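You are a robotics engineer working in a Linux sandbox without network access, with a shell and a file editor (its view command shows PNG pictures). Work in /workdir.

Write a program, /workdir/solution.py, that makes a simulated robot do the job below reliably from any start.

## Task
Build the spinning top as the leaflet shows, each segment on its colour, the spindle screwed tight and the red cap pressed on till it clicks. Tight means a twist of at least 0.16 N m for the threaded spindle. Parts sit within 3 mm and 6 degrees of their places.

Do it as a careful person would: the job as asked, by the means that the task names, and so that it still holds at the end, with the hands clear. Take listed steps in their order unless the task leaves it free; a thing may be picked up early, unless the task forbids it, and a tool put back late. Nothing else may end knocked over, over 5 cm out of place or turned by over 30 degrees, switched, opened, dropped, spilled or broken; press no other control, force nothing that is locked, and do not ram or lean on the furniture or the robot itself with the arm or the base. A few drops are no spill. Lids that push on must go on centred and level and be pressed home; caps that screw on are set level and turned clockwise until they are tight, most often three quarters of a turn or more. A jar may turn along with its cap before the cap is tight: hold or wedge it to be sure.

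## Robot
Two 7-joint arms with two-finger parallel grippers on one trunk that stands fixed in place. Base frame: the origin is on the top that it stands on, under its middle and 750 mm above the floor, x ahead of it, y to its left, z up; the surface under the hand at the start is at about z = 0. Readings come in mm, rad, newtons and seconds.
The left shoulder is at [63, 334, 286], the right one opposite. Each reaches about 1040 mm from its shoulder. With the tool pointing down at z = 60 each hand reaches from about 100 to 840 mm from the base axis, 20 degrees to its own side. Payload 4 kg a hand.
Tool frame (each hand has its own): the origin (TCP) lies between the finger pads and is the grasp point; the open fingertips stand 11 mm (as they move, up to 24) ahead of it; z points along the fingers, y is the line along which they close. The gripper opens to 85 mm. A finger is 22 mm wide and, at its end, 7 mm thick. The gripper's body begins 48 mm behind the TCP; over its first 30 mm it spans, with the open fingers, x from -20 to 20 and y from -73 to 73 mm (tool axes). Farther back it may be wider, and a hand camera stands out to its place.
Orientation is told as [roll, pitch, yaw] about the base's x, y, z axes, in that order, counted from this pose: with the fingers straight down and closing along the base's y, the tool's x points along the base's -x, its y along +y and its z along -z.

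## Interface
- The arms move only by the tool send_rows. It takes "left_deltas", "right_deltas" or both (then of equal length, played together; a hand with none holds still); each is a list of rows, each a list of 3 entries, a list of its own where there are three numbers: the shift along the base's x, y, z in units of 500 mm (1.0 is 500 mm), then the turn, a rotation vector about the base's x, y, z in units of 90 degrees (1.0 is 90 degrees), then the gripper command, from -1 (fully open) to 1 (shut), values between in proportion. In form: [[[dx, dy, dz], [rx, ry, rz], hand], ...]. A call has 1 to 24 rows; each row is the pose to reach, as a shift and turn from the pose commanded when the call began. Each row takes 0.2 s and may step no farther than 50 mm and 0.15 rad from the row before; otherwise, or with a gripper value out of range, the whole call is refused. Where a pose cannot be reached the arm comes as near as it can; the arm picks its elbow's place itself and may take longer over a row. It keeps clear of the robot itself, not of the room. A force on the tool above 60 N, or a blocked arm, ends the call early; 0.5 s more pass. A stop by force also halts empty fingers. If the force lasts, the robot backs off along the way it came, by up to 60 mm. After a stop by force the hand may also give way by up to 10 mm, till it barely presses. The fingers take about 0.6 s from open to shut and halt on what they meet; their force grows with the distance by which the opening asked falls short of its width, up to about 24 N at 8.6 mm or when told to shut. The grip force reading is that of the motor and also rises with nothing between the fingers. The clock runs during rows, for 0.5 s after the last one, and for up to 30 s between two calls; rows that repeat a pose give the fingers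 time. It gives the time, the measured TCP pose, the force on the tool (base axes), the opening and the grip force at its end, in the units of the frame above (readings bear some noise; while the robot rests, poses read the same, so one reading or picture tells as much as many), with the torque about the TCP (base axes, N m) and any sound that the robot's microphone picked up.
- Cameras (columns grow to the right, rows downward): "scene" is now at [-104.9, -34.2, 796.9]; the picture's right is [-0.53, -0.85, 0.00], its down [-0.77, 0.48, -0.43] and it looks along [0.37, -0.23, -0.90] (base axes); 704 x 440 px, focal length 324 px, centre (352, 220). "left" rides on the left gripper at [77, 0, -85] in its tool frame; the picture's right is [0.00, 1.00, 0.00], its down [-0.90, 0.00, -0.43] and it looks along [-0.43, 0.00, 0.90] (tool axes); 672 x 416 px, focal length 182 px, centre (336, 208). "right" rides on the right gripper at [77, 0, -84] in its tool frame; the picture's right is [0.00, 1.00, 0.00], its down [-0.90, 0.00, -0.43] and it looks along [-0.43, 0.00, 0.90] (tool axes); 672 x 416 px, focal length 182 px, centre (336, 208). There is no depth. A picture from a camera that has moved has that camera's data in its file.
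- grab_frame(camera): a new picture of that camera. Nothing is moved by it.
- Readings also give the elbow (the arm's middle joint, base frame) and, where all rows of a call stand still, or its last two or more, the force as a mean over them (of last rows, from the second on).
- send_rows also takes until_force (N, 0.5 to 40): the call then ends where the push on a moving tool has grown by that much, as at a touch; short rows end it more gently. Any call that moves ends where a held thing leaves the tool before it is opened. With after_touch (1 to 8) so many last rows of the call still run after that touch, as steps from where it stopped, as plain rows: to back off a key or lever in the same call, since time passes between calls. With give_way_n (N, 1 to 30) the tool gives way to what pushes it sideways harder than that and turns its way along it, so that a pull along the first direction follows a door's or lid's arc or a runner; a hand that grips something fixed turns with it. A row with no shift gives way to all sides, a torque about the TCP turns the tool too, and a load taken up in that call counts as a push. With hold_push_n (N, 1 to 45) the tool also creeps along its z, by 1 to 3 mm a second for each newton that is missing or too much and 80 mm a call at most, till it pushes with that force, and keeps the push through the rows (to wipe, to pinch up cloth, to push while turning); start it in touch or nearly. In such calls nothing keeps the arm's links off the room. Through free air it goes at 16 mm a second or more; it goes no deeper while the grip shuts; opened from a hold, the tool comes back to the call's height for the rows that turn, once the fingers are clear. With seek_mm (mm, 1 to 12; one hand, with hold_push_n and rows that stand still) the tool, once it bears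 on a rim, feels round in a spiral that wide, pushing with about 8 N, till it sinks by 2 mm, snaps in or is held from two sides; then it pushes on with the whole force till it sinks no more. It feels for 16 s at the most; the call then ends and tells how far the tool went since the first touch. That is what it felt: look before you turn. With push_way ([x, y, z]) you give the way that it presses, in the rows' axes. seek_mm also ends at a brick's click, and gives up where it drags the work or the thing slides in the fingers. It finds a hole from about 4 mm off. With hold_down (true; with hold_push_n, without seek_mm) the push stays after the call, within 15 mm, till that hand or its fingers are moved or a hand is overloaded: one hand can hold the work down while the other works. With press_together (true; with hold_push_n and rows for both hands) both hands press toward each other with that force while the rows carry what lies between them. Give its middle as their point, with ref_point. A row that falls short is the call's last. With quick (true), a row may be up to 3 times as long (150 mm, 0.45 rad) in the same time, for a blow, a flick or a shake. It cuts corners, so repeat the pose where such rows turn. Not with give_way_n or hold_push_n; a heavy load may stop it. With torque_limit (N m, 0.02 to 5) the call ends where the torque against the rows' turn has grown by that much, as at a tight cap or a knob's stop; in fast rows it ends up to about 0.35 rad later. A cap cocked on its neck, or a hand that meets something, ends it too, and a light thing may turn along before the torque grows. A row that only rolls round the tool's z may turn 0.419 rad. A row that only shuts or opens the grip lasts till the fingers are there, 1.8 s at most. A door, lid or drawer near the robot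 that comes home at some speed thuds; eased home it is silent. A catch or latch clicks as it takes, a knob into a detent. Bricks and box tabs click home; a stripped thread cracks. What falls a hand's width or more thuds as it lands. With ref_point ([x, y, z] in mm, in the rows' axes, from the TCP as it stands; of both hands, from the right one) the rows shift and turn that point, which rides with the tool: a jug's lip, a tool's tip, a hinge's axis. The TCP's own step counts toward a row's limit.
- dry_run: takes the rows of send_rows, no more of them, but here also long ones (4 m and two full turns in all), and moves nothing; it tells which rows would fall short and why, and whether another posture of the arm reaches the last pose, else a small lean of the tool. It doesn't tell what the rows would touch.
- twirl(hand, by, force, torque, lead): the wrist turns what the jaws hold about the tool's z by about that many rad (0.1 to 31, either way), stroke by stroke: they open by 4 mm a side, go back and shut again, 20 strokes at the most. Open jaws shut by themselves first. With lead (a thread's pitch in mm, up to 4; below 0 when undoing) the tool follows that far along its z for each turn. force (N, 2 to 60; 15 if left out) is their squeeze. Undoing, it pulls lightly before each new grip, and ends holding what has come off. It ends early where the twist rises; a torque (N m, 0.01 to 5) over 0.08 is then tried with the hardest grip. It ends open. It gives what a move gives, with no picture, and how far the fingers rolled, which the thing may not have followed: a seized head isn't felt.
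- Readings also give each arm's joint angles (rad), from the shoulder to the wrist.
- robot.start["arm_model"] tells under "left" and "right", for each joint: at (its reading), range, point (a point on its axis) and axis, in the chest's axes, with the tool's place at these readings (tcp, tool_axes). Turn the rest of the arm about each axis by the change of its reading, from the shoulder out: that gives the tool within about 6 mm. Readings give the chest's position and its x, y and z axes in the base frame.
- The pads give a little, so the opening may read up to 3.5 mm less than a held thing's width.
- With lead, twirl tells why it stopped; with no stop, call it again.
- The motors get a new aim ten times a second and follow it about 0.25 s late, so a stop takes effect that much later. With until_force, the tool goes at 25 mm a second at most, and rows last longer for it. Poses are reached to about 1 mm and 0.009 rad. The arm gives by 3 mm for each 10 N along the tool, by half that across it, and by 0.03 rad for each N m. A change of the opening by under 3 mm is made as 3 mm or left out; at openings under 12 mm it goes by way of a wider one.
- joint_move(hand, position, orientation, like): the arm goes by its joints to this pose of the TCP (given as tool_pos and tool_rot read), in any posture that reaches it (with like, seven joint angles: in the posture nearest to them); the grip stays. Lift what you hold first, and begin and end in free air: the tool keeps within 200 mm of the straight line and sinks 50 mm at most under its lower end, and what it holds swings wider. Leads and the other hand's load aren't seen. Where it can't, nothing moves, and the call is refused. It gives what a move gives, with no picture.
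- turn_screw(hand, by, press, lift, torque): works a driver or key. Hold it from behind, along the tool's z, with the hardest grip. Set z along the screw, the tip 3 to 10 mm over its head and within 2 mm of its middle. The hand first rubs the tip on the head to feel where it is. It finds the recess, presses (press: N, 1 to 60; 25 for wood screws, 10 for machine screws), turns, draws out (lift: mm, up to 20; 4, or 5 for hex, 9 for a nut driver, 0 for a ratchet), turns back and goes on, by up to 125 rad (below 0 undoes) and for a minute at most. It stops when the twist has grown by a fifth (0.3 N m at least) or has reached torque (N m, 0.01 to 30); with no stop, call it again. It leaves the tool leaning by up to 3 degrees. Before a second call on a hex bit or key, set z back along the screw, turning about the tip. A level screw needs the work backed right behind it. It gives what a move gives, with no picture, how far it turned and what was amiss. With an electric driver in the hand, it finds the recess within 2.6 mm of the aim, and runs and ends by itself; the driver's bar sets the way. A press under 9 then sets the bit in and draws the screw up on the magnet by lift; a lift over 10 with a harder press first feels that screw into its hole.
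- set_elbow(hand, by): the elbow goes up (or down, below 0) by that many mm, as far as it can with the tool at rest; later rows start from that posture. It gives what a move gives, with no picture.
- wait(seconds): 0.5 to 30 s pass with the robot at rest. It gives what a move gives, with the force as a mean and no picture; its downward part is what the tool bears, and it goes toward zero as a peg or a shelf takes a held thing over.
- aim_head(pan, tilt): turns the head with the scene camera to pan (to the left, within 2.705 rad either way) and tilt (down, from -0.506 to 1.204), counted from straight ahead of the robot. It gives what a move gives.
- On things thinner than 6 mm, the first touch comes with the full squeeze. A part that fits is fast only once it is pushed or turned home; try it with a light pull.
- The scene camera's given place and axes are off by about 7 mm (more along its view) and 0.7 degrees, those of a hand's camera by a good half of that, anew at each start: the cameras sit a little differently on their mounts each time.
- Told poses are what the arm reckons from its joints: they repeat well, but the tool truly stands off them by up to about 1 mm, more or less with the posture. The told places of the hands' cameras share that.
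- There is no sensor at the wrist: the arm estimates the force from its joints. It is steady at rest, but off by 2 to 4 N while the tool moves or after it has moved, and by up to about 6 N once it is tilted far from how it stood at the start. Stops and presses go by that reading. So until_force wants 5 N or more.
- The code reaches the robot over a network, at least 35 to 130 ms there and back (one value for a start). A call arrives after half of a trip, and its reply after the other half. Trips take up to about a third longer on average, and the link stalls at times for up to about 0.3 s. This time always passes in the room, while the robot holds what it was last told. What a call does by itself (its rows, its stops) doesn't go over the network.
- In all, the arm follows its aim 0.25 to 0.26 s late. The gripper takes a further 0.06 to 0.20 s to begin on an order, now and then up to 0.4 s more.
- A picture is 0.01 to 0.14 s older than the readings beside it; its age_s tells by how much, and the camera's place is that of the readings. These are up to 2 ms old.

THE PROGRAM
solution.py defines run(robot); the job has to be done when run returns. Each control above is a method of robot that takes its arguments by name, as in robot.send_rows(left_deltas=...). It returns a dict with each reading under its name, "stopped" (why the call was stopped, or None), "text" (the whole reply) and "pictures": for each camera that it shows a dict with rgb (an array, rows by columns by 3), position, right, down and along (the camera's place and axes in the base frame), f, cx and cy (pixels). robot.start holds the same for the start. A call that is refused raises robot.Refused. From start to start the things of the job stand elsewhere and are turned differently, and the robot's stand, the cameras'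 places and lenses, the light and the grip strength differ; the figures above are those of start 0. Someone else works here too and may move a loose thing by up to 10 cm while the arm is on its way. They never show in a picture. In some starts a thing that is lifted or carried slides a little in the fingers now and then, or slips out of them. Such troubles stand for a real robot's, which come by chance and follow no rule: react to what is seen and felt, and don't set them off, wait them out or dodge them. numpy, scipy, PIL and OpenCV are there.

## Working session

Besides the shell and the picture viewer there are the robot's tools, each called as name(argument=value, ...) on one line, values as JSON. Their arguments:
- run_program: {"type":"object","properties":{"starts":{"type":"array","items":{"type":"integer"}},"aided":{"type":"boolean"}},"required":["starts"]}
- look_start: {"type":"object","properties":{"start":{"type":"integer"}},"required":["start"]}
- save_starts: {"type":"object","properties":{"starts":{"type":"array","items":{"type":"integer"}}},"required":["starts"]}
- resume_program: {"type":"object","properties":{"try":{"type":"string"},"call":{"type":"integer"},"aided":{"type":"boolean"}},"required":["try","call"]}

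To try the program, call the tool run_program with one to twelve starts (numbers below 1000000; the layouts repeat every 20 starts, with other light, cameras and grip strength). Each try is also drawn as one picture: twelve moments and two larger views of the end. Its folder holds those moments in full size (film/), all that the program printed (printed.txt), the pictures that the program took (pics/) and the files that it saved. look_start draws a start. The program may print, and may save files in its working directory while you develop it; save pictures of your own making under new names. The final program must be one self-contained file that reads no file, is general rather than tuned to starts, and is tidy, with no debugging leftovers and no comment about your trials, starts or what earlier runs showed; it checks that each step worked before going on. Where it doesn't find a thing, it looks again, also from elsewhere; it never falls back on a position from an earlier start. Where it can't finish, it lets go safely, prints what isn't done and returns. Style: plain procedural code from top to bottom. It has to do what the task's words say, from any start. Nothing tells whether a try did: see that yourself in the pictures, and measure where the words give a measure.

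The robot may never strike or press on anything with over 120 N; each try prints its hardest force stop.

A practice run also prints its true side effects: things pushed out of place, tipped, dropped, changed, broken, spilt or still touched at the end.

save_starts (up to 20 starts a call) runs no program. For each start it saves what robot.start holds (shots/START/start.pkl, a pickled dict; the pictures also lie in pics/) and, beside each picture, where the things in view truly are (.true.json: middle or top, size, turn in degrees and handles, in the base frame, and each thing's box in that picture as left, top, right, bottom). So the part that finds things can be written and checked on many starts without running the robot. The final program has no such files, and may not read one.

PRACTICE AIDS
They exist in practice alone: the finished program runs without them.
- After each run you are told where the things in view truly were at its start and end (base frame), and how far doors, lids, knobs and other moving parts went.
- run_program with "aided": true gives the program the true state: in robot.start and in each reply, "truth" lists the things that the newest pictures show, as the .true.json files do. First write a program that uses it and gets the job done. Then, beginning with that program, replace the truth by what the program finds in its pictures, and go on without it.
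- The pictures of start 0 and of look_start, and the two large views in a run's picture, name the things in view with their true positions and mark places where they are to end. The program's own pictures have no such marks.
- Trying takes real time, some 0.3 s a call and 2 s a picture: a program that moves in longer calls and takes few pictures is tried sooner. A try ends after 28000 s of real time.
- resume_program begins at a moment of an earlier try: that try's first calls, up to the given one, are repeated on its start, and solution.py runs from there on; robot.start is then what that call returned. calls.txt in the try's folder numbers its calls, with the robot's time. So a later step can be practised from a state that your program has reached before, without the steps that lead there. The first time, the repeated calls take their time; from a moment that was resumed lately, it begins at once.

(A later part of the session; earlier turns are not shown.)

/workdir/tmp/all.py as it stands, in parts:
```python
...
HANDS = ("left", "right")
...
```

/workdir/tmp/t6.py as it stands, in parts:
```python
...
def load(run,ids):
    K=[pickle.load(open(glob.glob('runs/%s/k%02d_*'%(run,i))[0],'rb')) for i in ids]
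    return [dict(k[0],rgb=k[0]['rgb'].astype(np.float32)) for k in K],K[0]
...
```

```bash
cd /workdir && cat > tmp/t9.py <<'E'
exec(open('/workdir/dev/lib.py').read())
for r in ('024_start21','024_start29'):
  D=pickle.load(open('runs/%s/pairs.pkl'%r,'rb'))
  for hand in HANDS:
    d=[x for x in D if x[0]==hand]
    for k in (2,4):
        A=np.vstack([np.c_[x[k][:3,:3],np.eye(3)] for x in d]); b=np.concatenate([x[3][:3,3]-x[k][:3,3] for x in d])
        s=np.linalg.lstsq(A,b,rcond=None)[0]; res=(b-A@s).reshape(-1,3)
        rv=np.array([np.degrees(Rotation.from_matrix(x[k][:3,:3].T@x[3][:3,:3]).as_rotvec()) for x in d])
        print(r,hand,len(d),'C',s[:3],'o',s[3:],'res',res.std(0),abs(res).max().round(2),'rot',rv.mean(0),rv.std(0))
    if hand=='right':
        for x,e in zip(d,res): print('   ',x[1],e,(x[4]-x[2])[:3,3])
E
python3 tmp/t9.py
```

```text
024_start21 left 18 C [ 76.88   0.   -84.69] o [-0.44 -0.29  0.68] res [0.14 0.14 0.15] 0.31 rot [-19.97 -20.    88.32] [0.11 0.13 0.06]
024_start21 left 18 C [ 76.88   0.03 -84.77] o [-0.46 -0.3   0.62] res [0.14 0.17 0.19] 0.44 rot [-19.98 -20.01  88.33] [0.12 0.12 0.04]
024_start21 right 18 C [ 77.27   0.05 -84.1 ] o [1.29 0.07 0.25] res [0.15 0.17 0.19] 0.41 rot [-19.99 -19.98  88.33] [0.11 0.13 0.06]
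024_start21 right 18 C [ 77.25   0.06 -84.17] o [1.3  0.08 0.23] res [0.15 0.17 0.23] 0.5 rot [-19.98 -19.98  88.33] [0.12 0.14 0.05]
    [300.   0. 220.   0.   0.] [ 0.38 -0.05  0.25] [ 0.  -0.1 -0.2]
    [300.     0.   220.     1.57   0.  ] [-0.19 -0.11 -0.15] [0.1 0.  0.1]
    [300.     0.   220.     3.14   0.  ] [ 0.03 -0.09  0.05] [ 0.   0.  -0.1]
    [300.     0.   220.     4.71   0.  ] [ 0.03 -0.25 -0.11] [ 0.   0.  -0.1]
    [ 380.   -300.    120.      1.57    0.  ] [-0.03  0.04  0.12] [-0.2 -0.1 -0.2]
    [ 380.   -300.    120.      3.14    0.  ] [-0.07 -0.21 -0.05] [0.  0.  0.1]
    [ 380.   -300.    120.      4.71    0.  ] [0.04 0.22 0.17] [ 0.  -0.1 -0.1]
    [150. 100. 150.   0.   0.] [ 0.02 -0.2   0.46] [ 0.   0.  -0.2]
    [150.   100.   150.     3.14   0.  ] [ 0.13  0.32 -0.25] [-0.1 -0.2 -0.2]
    [150.   100.   150.     4.71   0.  ] [ 0.05  0.14 -0.05] [0.  0.  0.1]
    [330. 200. 150.   0.   0.] [-0.17  0.01 -0.32] [0.  0.  0.1]
    [330.   200.   150.     1.57   0.  ] [0.08 0.06 0.5 ] [ 0.  -0.1 -0.3]
    [330.   200.   150.     3.14   0.  ] [-0.02 -0.09 -0.02] [0. 0. 0.]
    [330.   200.   150.     4.71   0.  ] [-0.23  0.17 -0.2 ] [0.  0.  0.1]
    [ 330.  -100.   200.     0.     0.6] [ 0.18  0.26 -0.18] [-0.1  0.   0.1]
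    [ 330.   -100.    200.      1.57    0.6 ] [ 0.06 -0.18 -0.15] [0.  0.  0.2]
    [ 330.   -100.    200.      3.14    0.6 ] [-0.04 -0.2   0.2 ] [0.1 0.1 0. ]
    [ 330.   -100.    200.      4.71    0.6 ] [-0.24  0.15 -0.26] [0.  0.  0.1]
024_start29 left 18 C [ 76.83   0.04 -84.35] o [0.43 0.41 1.1 ] res [0.13 0.2  0.16] 0.45 rot [-19.98 -19.98  88.38] [0.07 0.07 0.03]
024_start29 left 18 C [ 76.84   0.08 -84.52] o [0.4  0.42 0.92] res [0.12 0.18 0.21] 0.53 rot [-19.96 -20.    88.36] [0.08 0.07 0.03]
024_start29 right 18 C [ 76.81   0.01 -84.56] o [-1.47 -0.27  0.08] res [0.14 0.15 0.11] 0.27 rot [-19.98 -19.99  88.38] [0.07 0.07 0.04]
024_start29 right 18 C [ 76.8   -0.   -84.47] o [-1.46 -0.28  0.18] res [0.13 0.16 0.14] 0.31 rot [-19.98 -19.98  88.38] [0.07 0.07 0.04]
    [300.   0. 220.   0.   0.] [ 0.16 -0.21  0.04] [ 0.   0.  -0.1]
    [300.     0.   220.     1.57   0.  ] [-0.05  0.01  0.09] [-0.1 -0.1 -0.2]
    [300.     0.   220.     3.14   0.  ] [-0.04  0.02  0.05] [0. 0. 0.]
    [300.     0.   220.     4.71   0.  ] [-0.23  0.15 -0.01] [0. 0. 0.]
    [ 380.   -300.    120.      1.57    0.  ] [ 0.01 -0.17 -0.12] [0.  0.1 0.1]
    [ 380.   -300.    120.      3.14    0.  ] [ 0.16 -0.05 -0.26] [-0.1  0.   0.1]
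    [ 380.   -300.    120.      4.71    0.  ] [ 0.07  0.01 -0.  ] [0.1 0.  0.1]
    [150. 100. 150.   0.   0.] [-0.24  0.11 -0.09] [ 0.   0.  -0.1]
    [150.   100.   150.     3.14   0.  ] [-0.06  0.04  0.17] [0. 0. 0.]
    [150.   100.   150.     4.71   0.  ] [ 0.07 -0.26 -0.05] [0.  0.  0.1]
    [330. 200. 150.   0.   0.] [ 0.13 -0.09  0.06] [-0.1 -0.1  0.1]
    [330.   200.   150.     1.57   0.  ] [-0.08  0.31  0.29] [-0.1 -0.1 -0.4]
    [330.   200.   150.     3.14   0.  ] [ 0.09 -0.13 -0.1 ] [-0.1  0.1  0.1]
    [330.   200.   150.     4.71   0.  ] [ 0.24  0.18 -0.06] [ 0.   0.  -0.1]
    [ 330.  -100.   200.     0.     0.6] [-0.14 -0.25  0.25] [ 0.1  0.  -0.1]
    [ 330.   -100.    200.      1.57    0.6 ] [-0.05  0.17 -0.17] [-0.1  0.1  0.2]
    [ 330.   -100.    200.      3.14    0.6 ] [-0.07  0.04  0.08] [ 0.   0.1 -0.1]
    [ 330.   -100.    200.      4.71    0.6 ] [ 0.03  0.1  -0.18] [-0.1  0.   0. ]
```

```bash
cd /workdir; ls; ls runs | tail -5; wc -l src/*.py; cat dev/build.sh; cat dev/ed.py
```

```text
dev
pics
runs
shots
solution.py
src
start0
tmp
022_start31
023_start21
023_start29
024_start21
024_start29
  201 src/a_geometry.py
  472 src/b_vision.py
  375 src/c_plan.py
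  166 src/d_motion.py
  611 src/e_job.py
 1825 total
#!/bin/bash
# dev/build.sh [final]
cd /workdir
for f in a_geometry b_vision c_plan d_motion e_job; do cat src/$f.py; [ $f != e_job ] && echo; done > tmp/all.py
if [ "$1" = final ]; then grep -v '# DEV$' tmp/all.py | cat -s | python3 -c "
import sys,re
s=sys.stdin.read()
s=re.sub(r'\n\n(def |class |# ---)',r'\n\n\n\1',s); s=re.sub(r'(# ---[^\n]*\n(?:#[^\n]*\n)*)\n\n',r'\1\n',s)
sys.stdout.write(s)" > solution.py; else cp tmp/all.py solution.py; fi
python3 -c "import ast;ast.parse(open('/workdir/solution.py').read())" && wc -l solution.py
def sub(p,a,b,cnt=1):
    p='/workdir/src/'+{'G':'a_geometry','V':'b_vision','P':'c_plan','M':'d_motion','J':'e_job'}[p]+'.py'
    s=open(p).read()
    assert a in s,(p,a)
    open(p,'w').write(s.replace(a,b,cnt))
def between(p,a,b,new):
    p='/workdir/src/'+{'G':'a_geometry','V':'b_vision','P':'c_plan','M':'d_motion','J':'e_job'}[p]+'.py'
    s=open(p).read(); i=s.index(a); j=s.index(b,i) if b else len(s)
    open(p,'w').write(s[:i]+new+s[j:])
```

```bash
cd /workdir; cat src/a_geometry.py src/d_motion.py
```

```text
"""Builds the spinning top: ballast, three segments, lid, spindle, sleeve, cap.

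Lengths are in mm, angles in rad. A frame is a 4 x 4 matrix in the base frame.
A part's own frame has its origin in the middle of its underside (under the
knob for a segment) and z along its axis.
"""
import cv2
import numpy as np
from scipy.spatial.transform import Rotation

PI = np.pi
HANDS = ("left", "right")
SIDE = {"left": 1.0, "right": -1.0}
FINGERS_DOWN = np.diag([-1.0, 1.0, -1.0])
UP = np.array([0.0, 0.0, 1.0])

SEGMENTS = ("red", "yellow", "blue")
ORDER = ("ballast",) + SEGMENTS + ("lid", "spindle", "sleeve", "cap")

# The body: its colour patches, counted anticlockwise from the red one, and its rim.
FLOOR_Z, RIM_Z, RIM_RADIUS, POST_Z = 64.3, 74.3, 51.85, 116.0
PATCH = np.array([[45.7, 0], [30.9, 21.65], [22.5, 16.9], [30.4, 0], [22.5, -16.9], [30.9, -21.65]])
SEGMENT_SEAT = 25.8
LEAFLET_WIDTH, LEAFLET_DEPTH, LEAFLET_HEIGHT = 420.0, 193.0, 265.0

# What the program knows: the robot, its last reading and all that it has seen.
job = {}


# ---------------------------------------------------------------- geometry

def wrap(angle):
    return (angle + PI) % (2 * PI) - PI


def turn_z(angle):
    c, s = np.cos(angle), np.sin(angle)
    return np.array([[c, -s, 0], [s, c, 0], [0, 0, 1.0]])


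def turn_y(angle):
    c, s = np.cos(angle), np.sin(angle)
    return np.array([[c, 0, s], [0, 1.0, 0], [-s, 0, c]])


def turn_by(vector):
    return cv2.Rodrigues(np.asarray(vector, float))[0]


def frame(position=(0, 0, 0), axes=np.eye(3)):
    result = np.eye(4)
    result[:3, :3], result[:3, 3] = axes, position
    return result


def apply(transform, points):
    return np.asarray(points, float) @ transform[:3, :3].T + transform[:3, 3]


def nudge(transform, change):
    """Shifts a frame by change[:3] and turns it about its origin by change[3:]."""
    return frame(transform[:3, 3] + change[:3], turn_by(change[3:6]) @ transform[:3, :3])


def bearing(vector):
    return np.arctan2(vector[1], vector[0])


def lean_of(transform):
    """Angle between a frame's z and the vertical."""
    return np.arccos(np.clip(transform[2, 2], -1, 1))


def ring(radius, z, corners=36):
    angle = np.arange(corners) * 2 * PI / corners
    return np.stack([radius * np.cos(angle), radius * np.sin(angle), np.full(corners, float(z))], 1)


def lathe(*profile, corners=36):
    return np.vstack([ring(radius, z, corners) for radius, z in profile])


def level(outline, z):
    return np.c_[outline, np.full(len(outline), float(z))]


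def box(xs, ys, zs):
    return np.array([[x, y, z] for x in xs for y in ys for z in zs], float)


def distance_to_line(points, a, b):
    along = np.clip((points - a) @ (b - a) / max((b - a) @ (b - a), 1e-9), 0, 1)
    return np.linalg.norm(points - a - along[..., None] * (b - a), axis=-1)


# Each part as a list of convex pieces.
SEGMENT_OUTLINE = np.array([[23.85, 0], [0, 41.2], [-14.55, 16], [-14.55, -16], [0, -41.2]])
SEGMENT_PLATE = np.vstack([level(SEGMENT_OUTLINE, 7.5), level(SEGMENT_OUTLINE, 2.1), level(0.85 * SEGMENT_OUTLINE, 0)])
SHAPE = {colour: [SEGMENT_PLATE, lathe((6, 7.5), (6, 20))] for colour in SEGMENTS}
SHAPE["ballast"] = [lathe((21, 0), (21.9, 1), (21.9, 5), (21, 6)), lathe((9, 6), (9, 25), (8.2, 26))]
SHAPE["lid"] = [lathe((57, 0), (57, 20), corners=6), lathe((14.2, 20), (14.2, 36), corners=6)]
SHAPE["spindle"] = [lathe((12, 0), (13.1, 1.1), (13.1, 15.5)), lathe((4.6, 15.5), (4.6, 64), (2.8, 66))]
SHAPE["sleeve"] = [lathe((10.3, 0), (11, 0.7), (11, 37.3), (10.3, 38))]
SHAPE["cap"] = [lathe((12, 0), (12.8, 1), (12.8, 13.7), (10.2, 17.5), (5.3, 20.8))]
COLOUR = dict({colour: colour for colour in SEGMENTS},
              ballast="grey", lid="white", spindle="green", sleeve="orange", cap="red")

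# How each part can rest on the table, in degrees: its lean and, for a segment, which edge is down.
RESTS = {colour: [(0, 0), (90, -30), (90, 30), (90, 180), (139, -30), (139, 30), (124, 180), (180, 0)]
         for colour in SEGMENTS}
RESTS.update(ballast=[(0, 0), (123, 0)], lid=[(0, 0)], spindle=[(100, 0), (0, 0)], sleeve=[(0, 0), (90, 0)],
             cap=[(0, 0), (90, 0), (146, 0), (180, 0)])


def resting(name, x, y, yaw, rest):
    """The frame of a part that rests on the table with its origin over x, y."""
    lean, spin = np.radians(rest)
    axes = turn_z(yaw) @ turn_y(lean) @ turn_z(spin)
    return frame((x, y, -(np.vstack(SHAPE[name]) @ axes[2]).min()), axes)


def height_of(name):
    return np.vstack(SHAPE[name])[:, 2].max()


def middle_of(name, place):
    return apply(place, (0, 0, height_of(name) / 2))


def every_rest(name, middle):
    """All the ways in which a round part may rest with its middle over a point."""
    rests = [resting(name, 0, 0, yaw, rest) for rest in RESTS[name]
             for yaw in np.arange(12 if rest[0] % 180 else 1) * PI / 6]
    return [frame((middle - middle_of(name, rest)) * (1, 1, 0)) @ rest for rest in rests]


def lies(place):
    return lean_of(place) > 0.8


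def shows_hole(name, place):
    """Whether a part lies with the hole in its underside turned up."""
    return name in ("ballast", "cap") and lean_of(place) > 2


def has_heading(name, place):
    """Whether a part looks different when it is turned about the vertical."""
    return name in SEGMENTS + ("lid",) or abs(place[2, 2]) < 0.98


def heading_of(place):
    """The way in which a part leans, or that of its x if it does not."""
    return bearing(place[:3, 2]) if abs(place[2, 2]) < 0.997 else bearing(place[:3, 1]) - PI / 2


def fingertip(opening):
    """How far the fingertips stand ahead of the tool's origin."""
    return np.sqrt(57.5 ** 2 - (opening / 2 - 5.6) ** 2) - 33.0


def tool_frame(hand):
    reading = job["reading"]
    axes = Rotation.from_euler("xyz", reading[hand + "_tool_rot"]).as_matrix() @ FINGERS_DOWN
    return frame(reading[hand + "_tool_pos"], axes)


def arm_points(hand):
    """A point on each joint's axis, as the arm stands now."""
    model, reading = job["arm model"][hand], job["reading"]
    link, points = frame(reading["chest position"], np.array(reading["chest axes"]).T), []
    for point, axis, at, angle in zip(model["point"], model["axis"], model["at"],
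                                      reading[hand + "_joint angles"]):
        points.append(apply(link, point))
        turn = turn_by(np.array(axis) * (angle - at))
        link = link @ frame(point - turn @ point, turn)
    return np.array(points)


def arm_capsules(hand):
    """The arm's base, links and hand as (end, end, radius)."""
    joints, tool = arm_points(hand), tool_frame(hand)
    return [(joints[0] * (1, 1, 0), joints[0], 50), (joints[0], joints[1], 62), (joints[1], joints[3], 68),
            (joints[3], joints[5], 60), (joints[5], apply(tool, (0, 0, -80)), 58),
            (apply(tool, (0, -50, -50)), apply(tool, (0, 50, -50)), 45),
            (apply(tool, (70, 0, -95)), apply(tool, (50, 0, -175)), 45)]


MAST = [(np.array([0.0, 0, 0]), np.array([0.0, 0, 35]), 52), (np.array([38.0, 0, 75]), np.array([-40.0, 0, 90]), 38),
        (np.array([-15.0, 0, 90]), np.array([-100.0, 0, 600]), 32)]


def leaflet_corners(place):
    """Foot, foot, top, top of the leaflet's face; place is x, y and yaw of its middle."""
    x, y = LEAFLET_DEPTH / 2, LEAFLET_WIDTH / 2
    corners = [[-x, -y, 0], [-x, y, 0], [x, y, LEAFLET_HEIGHT], [x, -y, LEAFLET_HEIGHT]]
    return apply(frame((place[0], place[1], 0), turn_z(place[2])), corners)


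def patch_points(index):
    return level(PATCH, FLOOR_Z) @ turn_z(index * 2 * PI / 3).T


# ---------------------------------------------------------------- moving

class Setback(Exception):
    """A step did not work; the part is looked for and tried anew."""


def call(control, **arguments):
    try:
        job["reading"] = getattr(job["robot"], control)(**arguments)
    except job["robot"].Refused as refusal:
        raise Setback("%s was refused: %s" % (control, refusal))
    job["heard"] += str(job["reading"].get("heard", ""))
    extra = [(k, v) for k, v in job["reading"].items() if not k.startswith(("left_", "right_", "chest", "head", "stopped", "clock", "text", "pictures", "truth")) and "joints allow" not in k]  # DEV
    if extra: log("    >", control, extra, job["reading"]["clock"])  # DEV
    return job["reading"]


def opening_of(hand):
    return job["reading"][hand + "_grip_width"]


def force_on(hand):
    return np.array(job["reading"][hand + "_force"])


def row(hand, shift=(0, 0, 0), turn=(0, 0, 0)):
    return [[float(v) / 500 for v in shift], [float(v) / (PI / 2) for v in turn], job["grip"][hand]]


def rows_to(hand, poses):
    """Rows through poses; their turns go on smoothly past half a circle."""
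    tool, rows, last = tool_frame(hand), [], np.zeros(3)
    for goal in map(pose_frame, poses):
        turn = Rotation.from_matrix(goal[:3, :3] @ tool[:3, :3].T).as_rotvec()
        long_way = turn * (1 - 2 * PI / max(np.linalg.norm(turn), 1e-6))
        last = min(turn, long_way, key=lambda t: np.linalg.norm(t - last))
        rows.append(row(hand, goal[:3, 3] - tool[:3, 3], last))
    return rows


def send(hand, rows, **options):
    """Plays rows; True if they all ran. It is a setback if a held part leaves the fingers meanwhile."""
    rows = mishap(hand, rows, options)  # DEV
    stopped = call("send_rows", **{hand + "_deltas": rows}, **options)["stopped"]
    if job["holding"] and (opening_of(job["holding"][0]) < 4 or "left the tool" in str(stopped)):
        name = job["holding"][1]
        lose_track(name)
        raise Setback("the %s slipped out of the fingers" % name)
    return not stopped


def shift(hand, by, step=20.0, **options):
    """Moves the hand in a straight line; True if nothing stopped it."""
    count = int(np.ceil(np.linalg.norm(by) / step - 1e-9))
    for done in range(0, count, 24):
        rows = [row(hand, np.asarray(by, float) * (i + 1) / count) for i in range(min(24, count - done))]
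        if not send(hand, rows, **options):
            return False
    return True


def lower(hand, z, step=2.0, force=6.0):
    """Goes straight down to a height, or until the hand meets something; True if it got there."""
    return shift(hand, -UP * max(0, round(tool_frame(hand)[2, 3] - z)), step, until_force=force)


def set_grip(hand, opening):
    job["grip"][hand] = float(np.clip(1 - 2 * opening / 85, -1, 1))
    send(hand, [row(hand)])


def trim(hand, pose):
    """Corrects the hand's pose in the whole millimetres and half degrees in which the arm aims."""
    for _ in range(3):
        tool, goal = tool_frame(hand), pose_frame(pose)
        off = goal[:3, 3] - tool[:3, 3]
        turn = Rotation.from_matrix(goal[:3, :3] @ tool[:3, :3].T).as_rotvec() / np.radians(0.5)
        off, turn = np.round(off) * (abs(off) > 0.56), np.round(turn) * (abs(turn) > 0.65) * np.radians(0.5)
        if np.linalg.norm(off) > 40 or np.linalg.norm(turn) > 0.14:
            raise Setback("the arm is not where it was sent")
        if not (off.any() or turn.any()):
            return
        send(hand, [row(hand, off, turn)])


def near(hand, pose):
    """The pose with its heading counted from the hand's present one."""
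    heading = pose_now(hand)[3]
    return np.r_[pose[:3], heading + wrap(pose[3] - heading), pose[4]]


def in_reach(hand, path):
    """Whether the robot itself says that it can follow a path."""
    picked = np.unique(np.linspace(0, len(path) - 1, 24).round().astype(int))
    try:
        verdict = job["robot"].dry_run(**{hand + "_deltas": rows_to(hand, path[picked])})["text"]
        if "short" in verdict: log("  dry", verdict[:200], path[0], path[-1], job["reading"][hand + "_joint angles"])  # DEV
        return "short" not in verdict
    except job["robot"].Refused:
        import traceback; log("  dry refused", traceback.format_exc()[-300:])  # DEV
        return False


def raise_elbow(hand):
    """Brings the elbow back up where it has sagged to one side."""
    sag = postures(hand, [pose_now(hand)])[1][0, 2] - job["reading"][hand + "_elbow"][2]
    if sag > 14:
        call("set_elbow", hand=hand, by=float(sag + 5))


def follow(hand, path):
    for piece in np.array_split(np.vstack([path, path[-1]]), len(path) // 16 + 1):
        if not send(hand, rows_to(hand, piece)):
            raise Setback("the %s arm was stopped: %s" % (hand, job["reading"]["stopped"]))
        if np.linalg.norm(tool_frame(hand)[:3, 3] - piece[-1, :3]) > 8:
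            raise Setback("the %s arm fell short" % hand)
        raise_elbow(hand)


def travel(hand, goal, skip=(), load=None, then=()):
    """Takes the hand to a pose by a clear way; then are poses that it must be able to go on to."""
    for path, _ in zip(routes(hand, pose_now(hand), goal, opening_of(hand), skip, load), range(5)):
        if in_reach(hand, np.vstack([path] + [np.tile(pose, (len(path) // 20 + 1, 1)) for pose in then])):
            job["away"].add(hand)
            follow(hand, path)
            return True
    log("  no travel", hand, pose_now(hand), goal, clearance(hand, [pose_now(hand), goal], opening_of(hand), skip, load)[0])  # DEV
    return False


def set_posture(hand, pose):
    """Goes by the joints to a pose high above the table, elbow up."""
    tool = pose_frame(pose)
    angles = Rotation.from_matrix(tool[:3, :3] @ FINGERS_DOWN).as_euler("xyz")
    try:
        call("joint_move", hand=hand, position=pose[:3].tolist(), orientation=angles.tolist(),
             like=postures(hand, [pose])[0][0].tolist())
    except Setback:
        return False
    return True


def twisted(hand):
    """Whether the wrist has flipped into the posture that leaves the hand little room to turn."""
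    angles = job["reading"][hand + "_joint angles"]
    return angles[5] < 0 or abs(wrap(angles[4])) > 2.4


def park(hand):
    """Takes an empty hand to its waiting place."""
    if hand not in job["away"]:
        return
    if not travel(hand, home(hand)):
        shift(hand, UP * max(0.0, home(hand)[2] - tool_frame(hand)[2, 3]), 30)
    if twisted(hand) or abs(job["reading"][hand + "_joint angles"][2]) > 0.45 or np.linalg.norm((pose_now(hand) - home(hand))[:3]) > 10:
        set_posture(hand, home(hand))
    job["away"].discard(hand)
    job["parked"][hand] = arm_capsules(hand)


def look(camera):
    reply = job["robot"].grab_frame(camera=camera)
    job["truth"] = reply.get("truth")  # DEV
    return view_of(reply["pictures"][camera], camera)
```

```bash
cd /workdir; cat src/e_job.py | head -330
```

```text
# ---------------------------------------------------------------- keeping track of the parts

def settle():
    """Gives each loose part the likeliest place at which it has been sighted."""
    things = {}
    for _, name, place in sorted(job["sightings"], key=lambda sighting: -sighting[0]):
        middle = middle_of(name, place)
        taken = [np.linalg.norm((middle - middle_of(n, p))[:2]) < (58 if "lid" in (n, name) else 26)
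                 for n, p in things.items()]
        wrong = [n == name and np.linalg.norm((middle - spot)[:2]) < 25 for n, spot in job["mistakes"]]
        if name in job["loose"] and name not in things and not any(taken + wrong):
            things[name] = place
    job["things"] = things


def notice(view, names=None):
    """Notes where a view shows the loose parts."""
    trust = 1.0 if view["camera"] == "scene" else 0.88
    for name in job["loose"] if names is None else names:
        job["sightings"] += [(trust * share, name, place) for share, place in find_part(view, name)]
    settle()


def record(name, place):
    """Notes a part's place as known, or with None as unknown."""
    job["sightings"] = [sighting for sighting in job["sightings"] if sighting[1] != name]
    if place is not None:
        job["sightings"].append((1.0, name, place))
        job["mistakes"] = [mistake for mistake in job["mistakes"] if mistake[0] != name]
    settle()


def lose_track(name):
    """Notes that a part has left the fingers: it may lie anyhow on the mat, or sit on the top."""
    job["holding"], job["top"] = None, max(job["top"], LANDING_Z[name] + height_of(name))
    job["unsure"].add(name)
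    record(name, None)


def well_known(name):
    return any(share > 0.5 and place is job["things"].get(name) for share, _, place in job["sightings"])


def search(names):
    """Looks over the mat from more and more places until the parts have been sighted."""
    for outward in (0.0, -0.9, 1.3, -1.7, 0.6, 2.0):
        for hand in job["hands"]:
            if all(well_known(name) for name in names):
                break
            if travel(hand, station(hand, outward, 330.0, 270.0)):
                notice(look(hand))
                notice(look("scene"))
                park(hand)
    log("search", names, {n: p[:2, 3].round().tolist() for n, p in job["things"].items()})  # DEV


def find_fixtures():
    """Finds the mat, the leaflet and the body, and takes the hands out of the way."""
    first = look("scene")
    job["mat"] = find_mat(first)
    for hand in HANDS:
        shift(hand, UP * max(0.0, 380 - tool_frame(hand)[2, 3]), 40)
    for hand in sorted(HANDS, key=lambda h: -SIDE[h] * tool_frame(h)[1, 3]) * 2:
        if hand in job["away"] and set_posture(hand, home(hand)):
            job["away"].discard(hand)
    job["parked"] = {hand: arm_capsules(hand) for hand in HANDS}
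    views = [first]
    for pan in (0.0, -0.5, 0.5):
        call("aim_head", pan=pan, tilt=1.2)
        views.insert(0, look("scene"))
        job["mat"], leaflet = find_mat(views[0]), find_leaflet(views[0])
        if leaflet is not None:
            job["leaflet"] = leaflet
            body = find_body(views[0])
            if body is not None:
                job["body"] = {camera: body for camera in job["mount"]}
                return views
    raise Setback("the body or the leaflet is not to be seen")


def views_round(hand, place, z):
    """Views from three sides, with the open hand at a height over a place."""
    poses = np.array([np.r_[place[:2, 3], z, heading, 0.0] for heading in HEADINGS])
    park(other(hand))
    angles, easy, views = postures(hand, poses)[0], np.flatnonzero(pose_costs(hand, poses, 85) < 4), []
    set_grip(hand, 85.0)
    for wrist in (-1.9, 0.0, 1.9) if len(easy) else ():
        if travel(hand, poses[easy[np.argmin(abs(angles[easy, 6] - wrist))]]):
            views.append(look(hand))
    return views


def handiest(place):
    """The hands in the order in which they reach a place with ease."""
    return sorted(job["hands"], key=lambda hand: abs(np.linalg.norm(place[:2, 3] - shoulder(hand)[:2]) - 430))


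def calibrate(hand):
    """Looks at the body from three sides, which gives its place and the hand camera's error."""
    views = views_round(hand, job["body"][hand], POST_Z + 44)
    park(hand)
    starts = [find_body(view) for view in views]
    starts = [start for start in starts if start is not None]
    if len(views) < 2 or not starts:
        return None
    mount, body, quality = fit_mount(views, starts[len(starts) // 2])
    log("calibrated", hand, mount[:3].round(2), np.degrees(mount[3:]).round(2), body[:3, 3].round(2), round(np.degrees(bearing(body[:3, 0])), 2), round(quality, 2), job["reading"]["clock"])  # DEV
    if quality < 0.6:
        return None
    job["mount"][hand], job["body"][hand] = mount, body
    return [mounted(view, mount) for view in views]


def survey():
    """Finds everything on the table and calibrates the cameras on the body."""
    job.update(hands=[], body={}, sightings=[], mount={camera: np.zeros(6) for camera in HANDS + ("scene",)})
    scene_views, hand_views = find_fixtures(), []
    for hand in HANDS:
        views = calibrate(hand) or calibrate(hand)
        if views:
            job["hands"].append(hand)
            hand_views += views
    if not job["hands"]:
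        raise Setback("the body could not be measured")
    off = (job["body"][job["hands"][0]] - job["body"]["scene"])[:3, 3] * (1, 1, 0)
    job["mount"]["scene"] = np.r_[off @ scene_views[0]["told"][:3, :3], 0, 0, 0]
    job["body"]["scene"] = job["body"][job["hands"][0]]
    job["leaflet"][:2] += off[:2]
    job["mat"] += np.repeat(off[:2], 2)
    for view in scene_views:
        notice(mounted(view, job["mount"]["scene"]))
    for view in hand_views:
        notice(view)
    search(ORDER)


# ---------------------------------------------------------------- taking a part

def table_spread(name, place):
    """How far off a resting part may be, in shift and turn."""
    return 4, 4, 0, 0, 0, 0.15 * has_heading(name, place)


def measure(views, name, habit=0.25):
    """A resting part's frame from close views; habit favours the way in which it was thought to rest."""
    expected = job["things"][name]
    found = [sighting for view in views for sighting in find_part(view, name, middle_of(name, expected), 135.0)]
    starts = [place for _, place in sorted(found, key=lambda sighting: -sighting[0])[:4 * len(views)]]
    if name in ("ballast", "cap"):
        middles = [middle_of(name, place) for place in starts[:2]]
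        if len(views) > 1:
            middles += [middle_of(name, expected), np.mean(middles + [middle_of(name, expected)], axis=0)]
        starts = [rest for middle in middles for rest in every_rest(name, middle)]
    starts.append(expected)
    if name == "lid":
        starts = [place @ frame(axes=turn_z(k * PI / 9)) for place in starts for k in range(3)]
    fits = []
    for start in starts:
        place, quality = fit_part(views, name, start, table_spread(name, start))
        score = quality + habit * (place[:3, 2] @ expected[:3, 2] > 0.9)
        if name == "cap" and shows_hole(name, place):
            score += np.mean([hole_is_dark(view, place) for view in views]) - 0.5
        fits += [(score, place)] * int(quality > 0.45)
    log("  measure", name, len(views), [(p[:3, 3].round(2).tolist(), int(round(np.degrees(bearing(p[:3, 1])) - 90)), int(round(np.degrees(lean_of(p)))), float(round(q, 2))) for q, p in sorted(fits, key=lambda f: -f[0])[:2]], job["reading"]["clock"], true_place(name, middle_of(name, expected)))  # DEV
    _, place = max(fits, key=lambda f: f[0], default=(0.0, None))
    for view in views: keep("measure" if len(views) == 1 else "inspect", view, name, place if fits else expected)  # DEV
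    if place is None:
        if not any(share >= 1 and n == name for share, n, _ in job["sightings"]):
            job["mistakes"].append((name, middle_of(name, expected)))
        job["unsure"].add(name)
        record(name, None)
        for view in views:
            notice(view)
        raise Setback("the %s is not where it was seen" % name)
    if name == "lid" or not has_heading(name, place):
        step = PI / 3 if name == "lid" else 1e-3
        turn = wrap(bearing(expected[:3, 1]) - bearing(place[:3, 1]))
        place = frame(place[:3, 3], turn_z(np.round(turn / step) * step) @ place[:3, :3])
    record(name, place)
    return place


def inspect(name):
    """Looks at a part from several sides, to tell how it has come to rest."""
    place = job["things"][name]
    for z in (100.0, 150.0, 230.0):
        for hand in handiest(place):
            views = views_round(hand, place, z)
            if len(views) > 1:
                measure(views, name, habit=0.0)
                return


def come_over(name):
    """Brings an open hand just over a part, and returns the plan for taking it."""
    for _ in range(6):
        for hand in filter(twisted, HANDS):
            park(hand)
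        place = job["things"][name]
        for hand, turn, pitch, release in grasp_plans(name, place):
            pose = grasp_pose(name, place, turn, pitch)
            park(other(hand))
            set_grip(hand, grip_of(name, place)[0] + SPARE)
            if travel(hand, raised(pose, 70), then=[pose]):
                break
        else:
            raise Setback("no way to the %s was found" % name)
        log("plan", name, hand, round(np.degrees(turn)), round(np.degrees(pitch)), "fit" if release is None else round(np.degrees(release)), pose.round(2).tolist())  # DEV
        job["attempt"] = (name, hand, pose[3])
        view = look(hand)
        seen = measure([view], name)
        notice(view, [n for n in job["loose"] if n != name])
        pose = grasp_pose(name, seen, turn, pitch)
        turned = abs(lean_of(place) - lean_of(seen)) > 0.2 or abs(wrap(pose[3] - pose_now(hand)[3])) > 0.7
        if turned or has_moved(name, place, seen, 35) or np.isinf(column_costs(hand, [pose], opening_of(hand), (name,))):
            continue
        top = apply(seen, np.vstack(SHAPE[name]))[:, 2].max()
        tips = apply(pose_frame(pose), hand_balls(opening_of(hand))[:36, :3])[:, 2].min()
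        follow(hand, steps_between(pose_now(hand), near(hand, raised(pose, np.ceil(top + 5 - tips)))))
        closer = look(hand)
        again, quality = fit_part([closer], name, seen, table_spread(name, seen), (3, 2, 1.5, 1.5))
        keep("measure", closer, name, again)  # DEV
        log("  closer", (again - seen)[:2, 3], round(quality, 2), true_place(name, middle_of(name, seen)))  # DEV
        if quality > 0.42 and np.linalg.norm((again - seen)[:2, 3]) < 2.5:
            record(name, fit_part([view, closer], name, seen, table_spread(name, seen), (2, 1.5, 1.5))[0])
            return hand, turn, pitch, release
        job["failed"].append(job["attempt"])
        shift(hand, UP * 40)
    raise Setback("the %s does not stay in its place" % name)


def take(name):
    """Grips a part and lifts it; returns the hand, the part's frame in it, and the pitch for setting it down."""
    hand, turn, pitch, release = come_over(name)
    place = job["things"][name]
    pose, width = grasp_pose(name, place, turn, pitch), grip_of(name, place)[0]
    trim(hand, np.r_[pose[:2], tool_frame(hand)[2, 3], pose[3:]])
    if not any(lower(hand, pose[2], 4.0, 8.0) for _ in range(2)):
        raise Setback("the fingers met something over the %s" % name)
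    trim(hand, pose)
    set_grip(hand, 0.0)
    log("  gripped", opening_of(hand), job["reading"][hand + "_gripper_force"], force_on(hand))  # DEV
    slack = 20.0 if grip_of(name, place) in (GRIP_FACES, GRIP_EDGES) else 0.0
    if not -4.0 - slack < opening_of(hand) - width < 2.5 + slack or opening_of(hand) < 4:
        raise Setback("the %s is not in the grip" % name)
    view = look(hand)
    held = np.linalg.inv(view["tool"]) @ place
    held[1, 3] -= apply(held, (0, 0, grip_of(name, place)[1]))[1]
    seen, quality = fit_held(view, name, held, UP, np.zeros(4), (0.3, 2, 0, 0), (3, 2, 1.5, 1.5))
    if quality > 0.4 and not slack:
        job["jaw middle"][hand] += (0.15 if name in ("lid", "yellow") else 1.0) * np.array([(seen - held)[1, 3], 1.0])
    held[1, 3] += job["jaw middle"][hand][0] / job["jaw middle"][hand][1]
    keep("grip", view, name, view["tool"] @ held)  # DEV
    log("  held", held[:3, 3].round(2), round(quality, 2), true_in_hand(view, name, held))  # DEV
    job["holding"] = (hand, name, held)
    shift(hand, UP * 30)
    return hand, held, release


def check_hold(view):
    """The held part's frame in the tool as a view shows it now, for it may have slid."""
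    hand, name, held = job["holding"]
    keep("hold", view, name, view["tool"] @ held)  # DEV
    slid = find_slide(view, name, held)
    log("  hold", opening_of(hand), job["slide log"], job["reading"]["clock"], true_in_hand(view, name, held), "SLID" * (slid is not held))  # DEV
    job["holding"] = (hand, name, slid)
    return slid


def let_go(hand):
    job["holding"] = None
    set_grip(hand, opening_of(hand) + SPARE)


def put_aside(hand, name, held, pitch):
    """Sets a held part down on a free spot."""
    load = load_points(name, held)
    for pose in spare_places(hand, name, held, pose_now(hand), pitch, opening_of(hand)):
        if travel(hand, raised(pose, 25), (name,), load, then=[pose]):
            break
    else:
        raise Setback("there is no free spot for the %s" % name)
    log("  aside", pose.round(2))  # DEV
    held = check_hold(look(hand))
    pose = on_table(name, held, pose)
    trim(hand, raised(pose, 8))
    for _ in range(2):
        if tool_frame(hand)[2, 3] > pose[2] + 1.5:
            lower(hand, pose[2] - 2, 1.0, 5.0)
    log("  down", (pose_now(hand) - pose)[:3].round(2), force_on(hand), bool(job["reading"]["stopped"]))  # DEV
    record(name, set_down(name, tool_frame(hand) @ held))
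    let_go(hand)
    follow(hand, steps_between(pose_now(hand), pose_now(hand) - np.r_[30 * tool_frame(hand)[:3, 2], 0, 0]))
    shift(hand, UP * 60)


# ---------------------------------------------------------------- fitting a part

THREAD_PITCH = 1.25
TWIST = 0.25


def underside(hand, held):
    return (tool_frame(hand) @ held)[2, 3]


def carry_low(hand, name, held, pose):
    """Brings a held part close to the stand just over the mat, so that it cannot fall far on the way."""
    now, load = pose_now(hand), load_points(name, held)
    back = np.linalg.norm((now - pose)[:2])
    spots = [np.r_[pose[:2] + (now - pose)[:2] * away / back, pose[2] - SEAT_Z[name] + z, heading, 0.0]
             for heading in (pose[3], now[3]) for away in (145, 185) for z in (30, 58) if back > away + 20]
    for spot in spots:
        if pose_costs(hand, [spot], opening_of(hand), (name,), load)[0] < 2.5 and travel(hand, spot, (name,), load):
            return


def bring_over(hand, name, held):
    """Carries a held part to just over its seat, and returns that seat."""
    rise = job["top"] + HOVER - SEAT_Z[name]
    for _, seat in easy_seats(hand, name, held)[:8]:
        pose = pose_of(seat @ np.linalg.inv(held))
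        carry_low(hand, name, held, pose)
        if travel(hand, raised(pose, rise), (name,), load_points(name, held), then=[pose]):
            return seat
    raise Setback("no way to the top was found for the %s" % name)


def aim_at(hand, name, held, seat):
```

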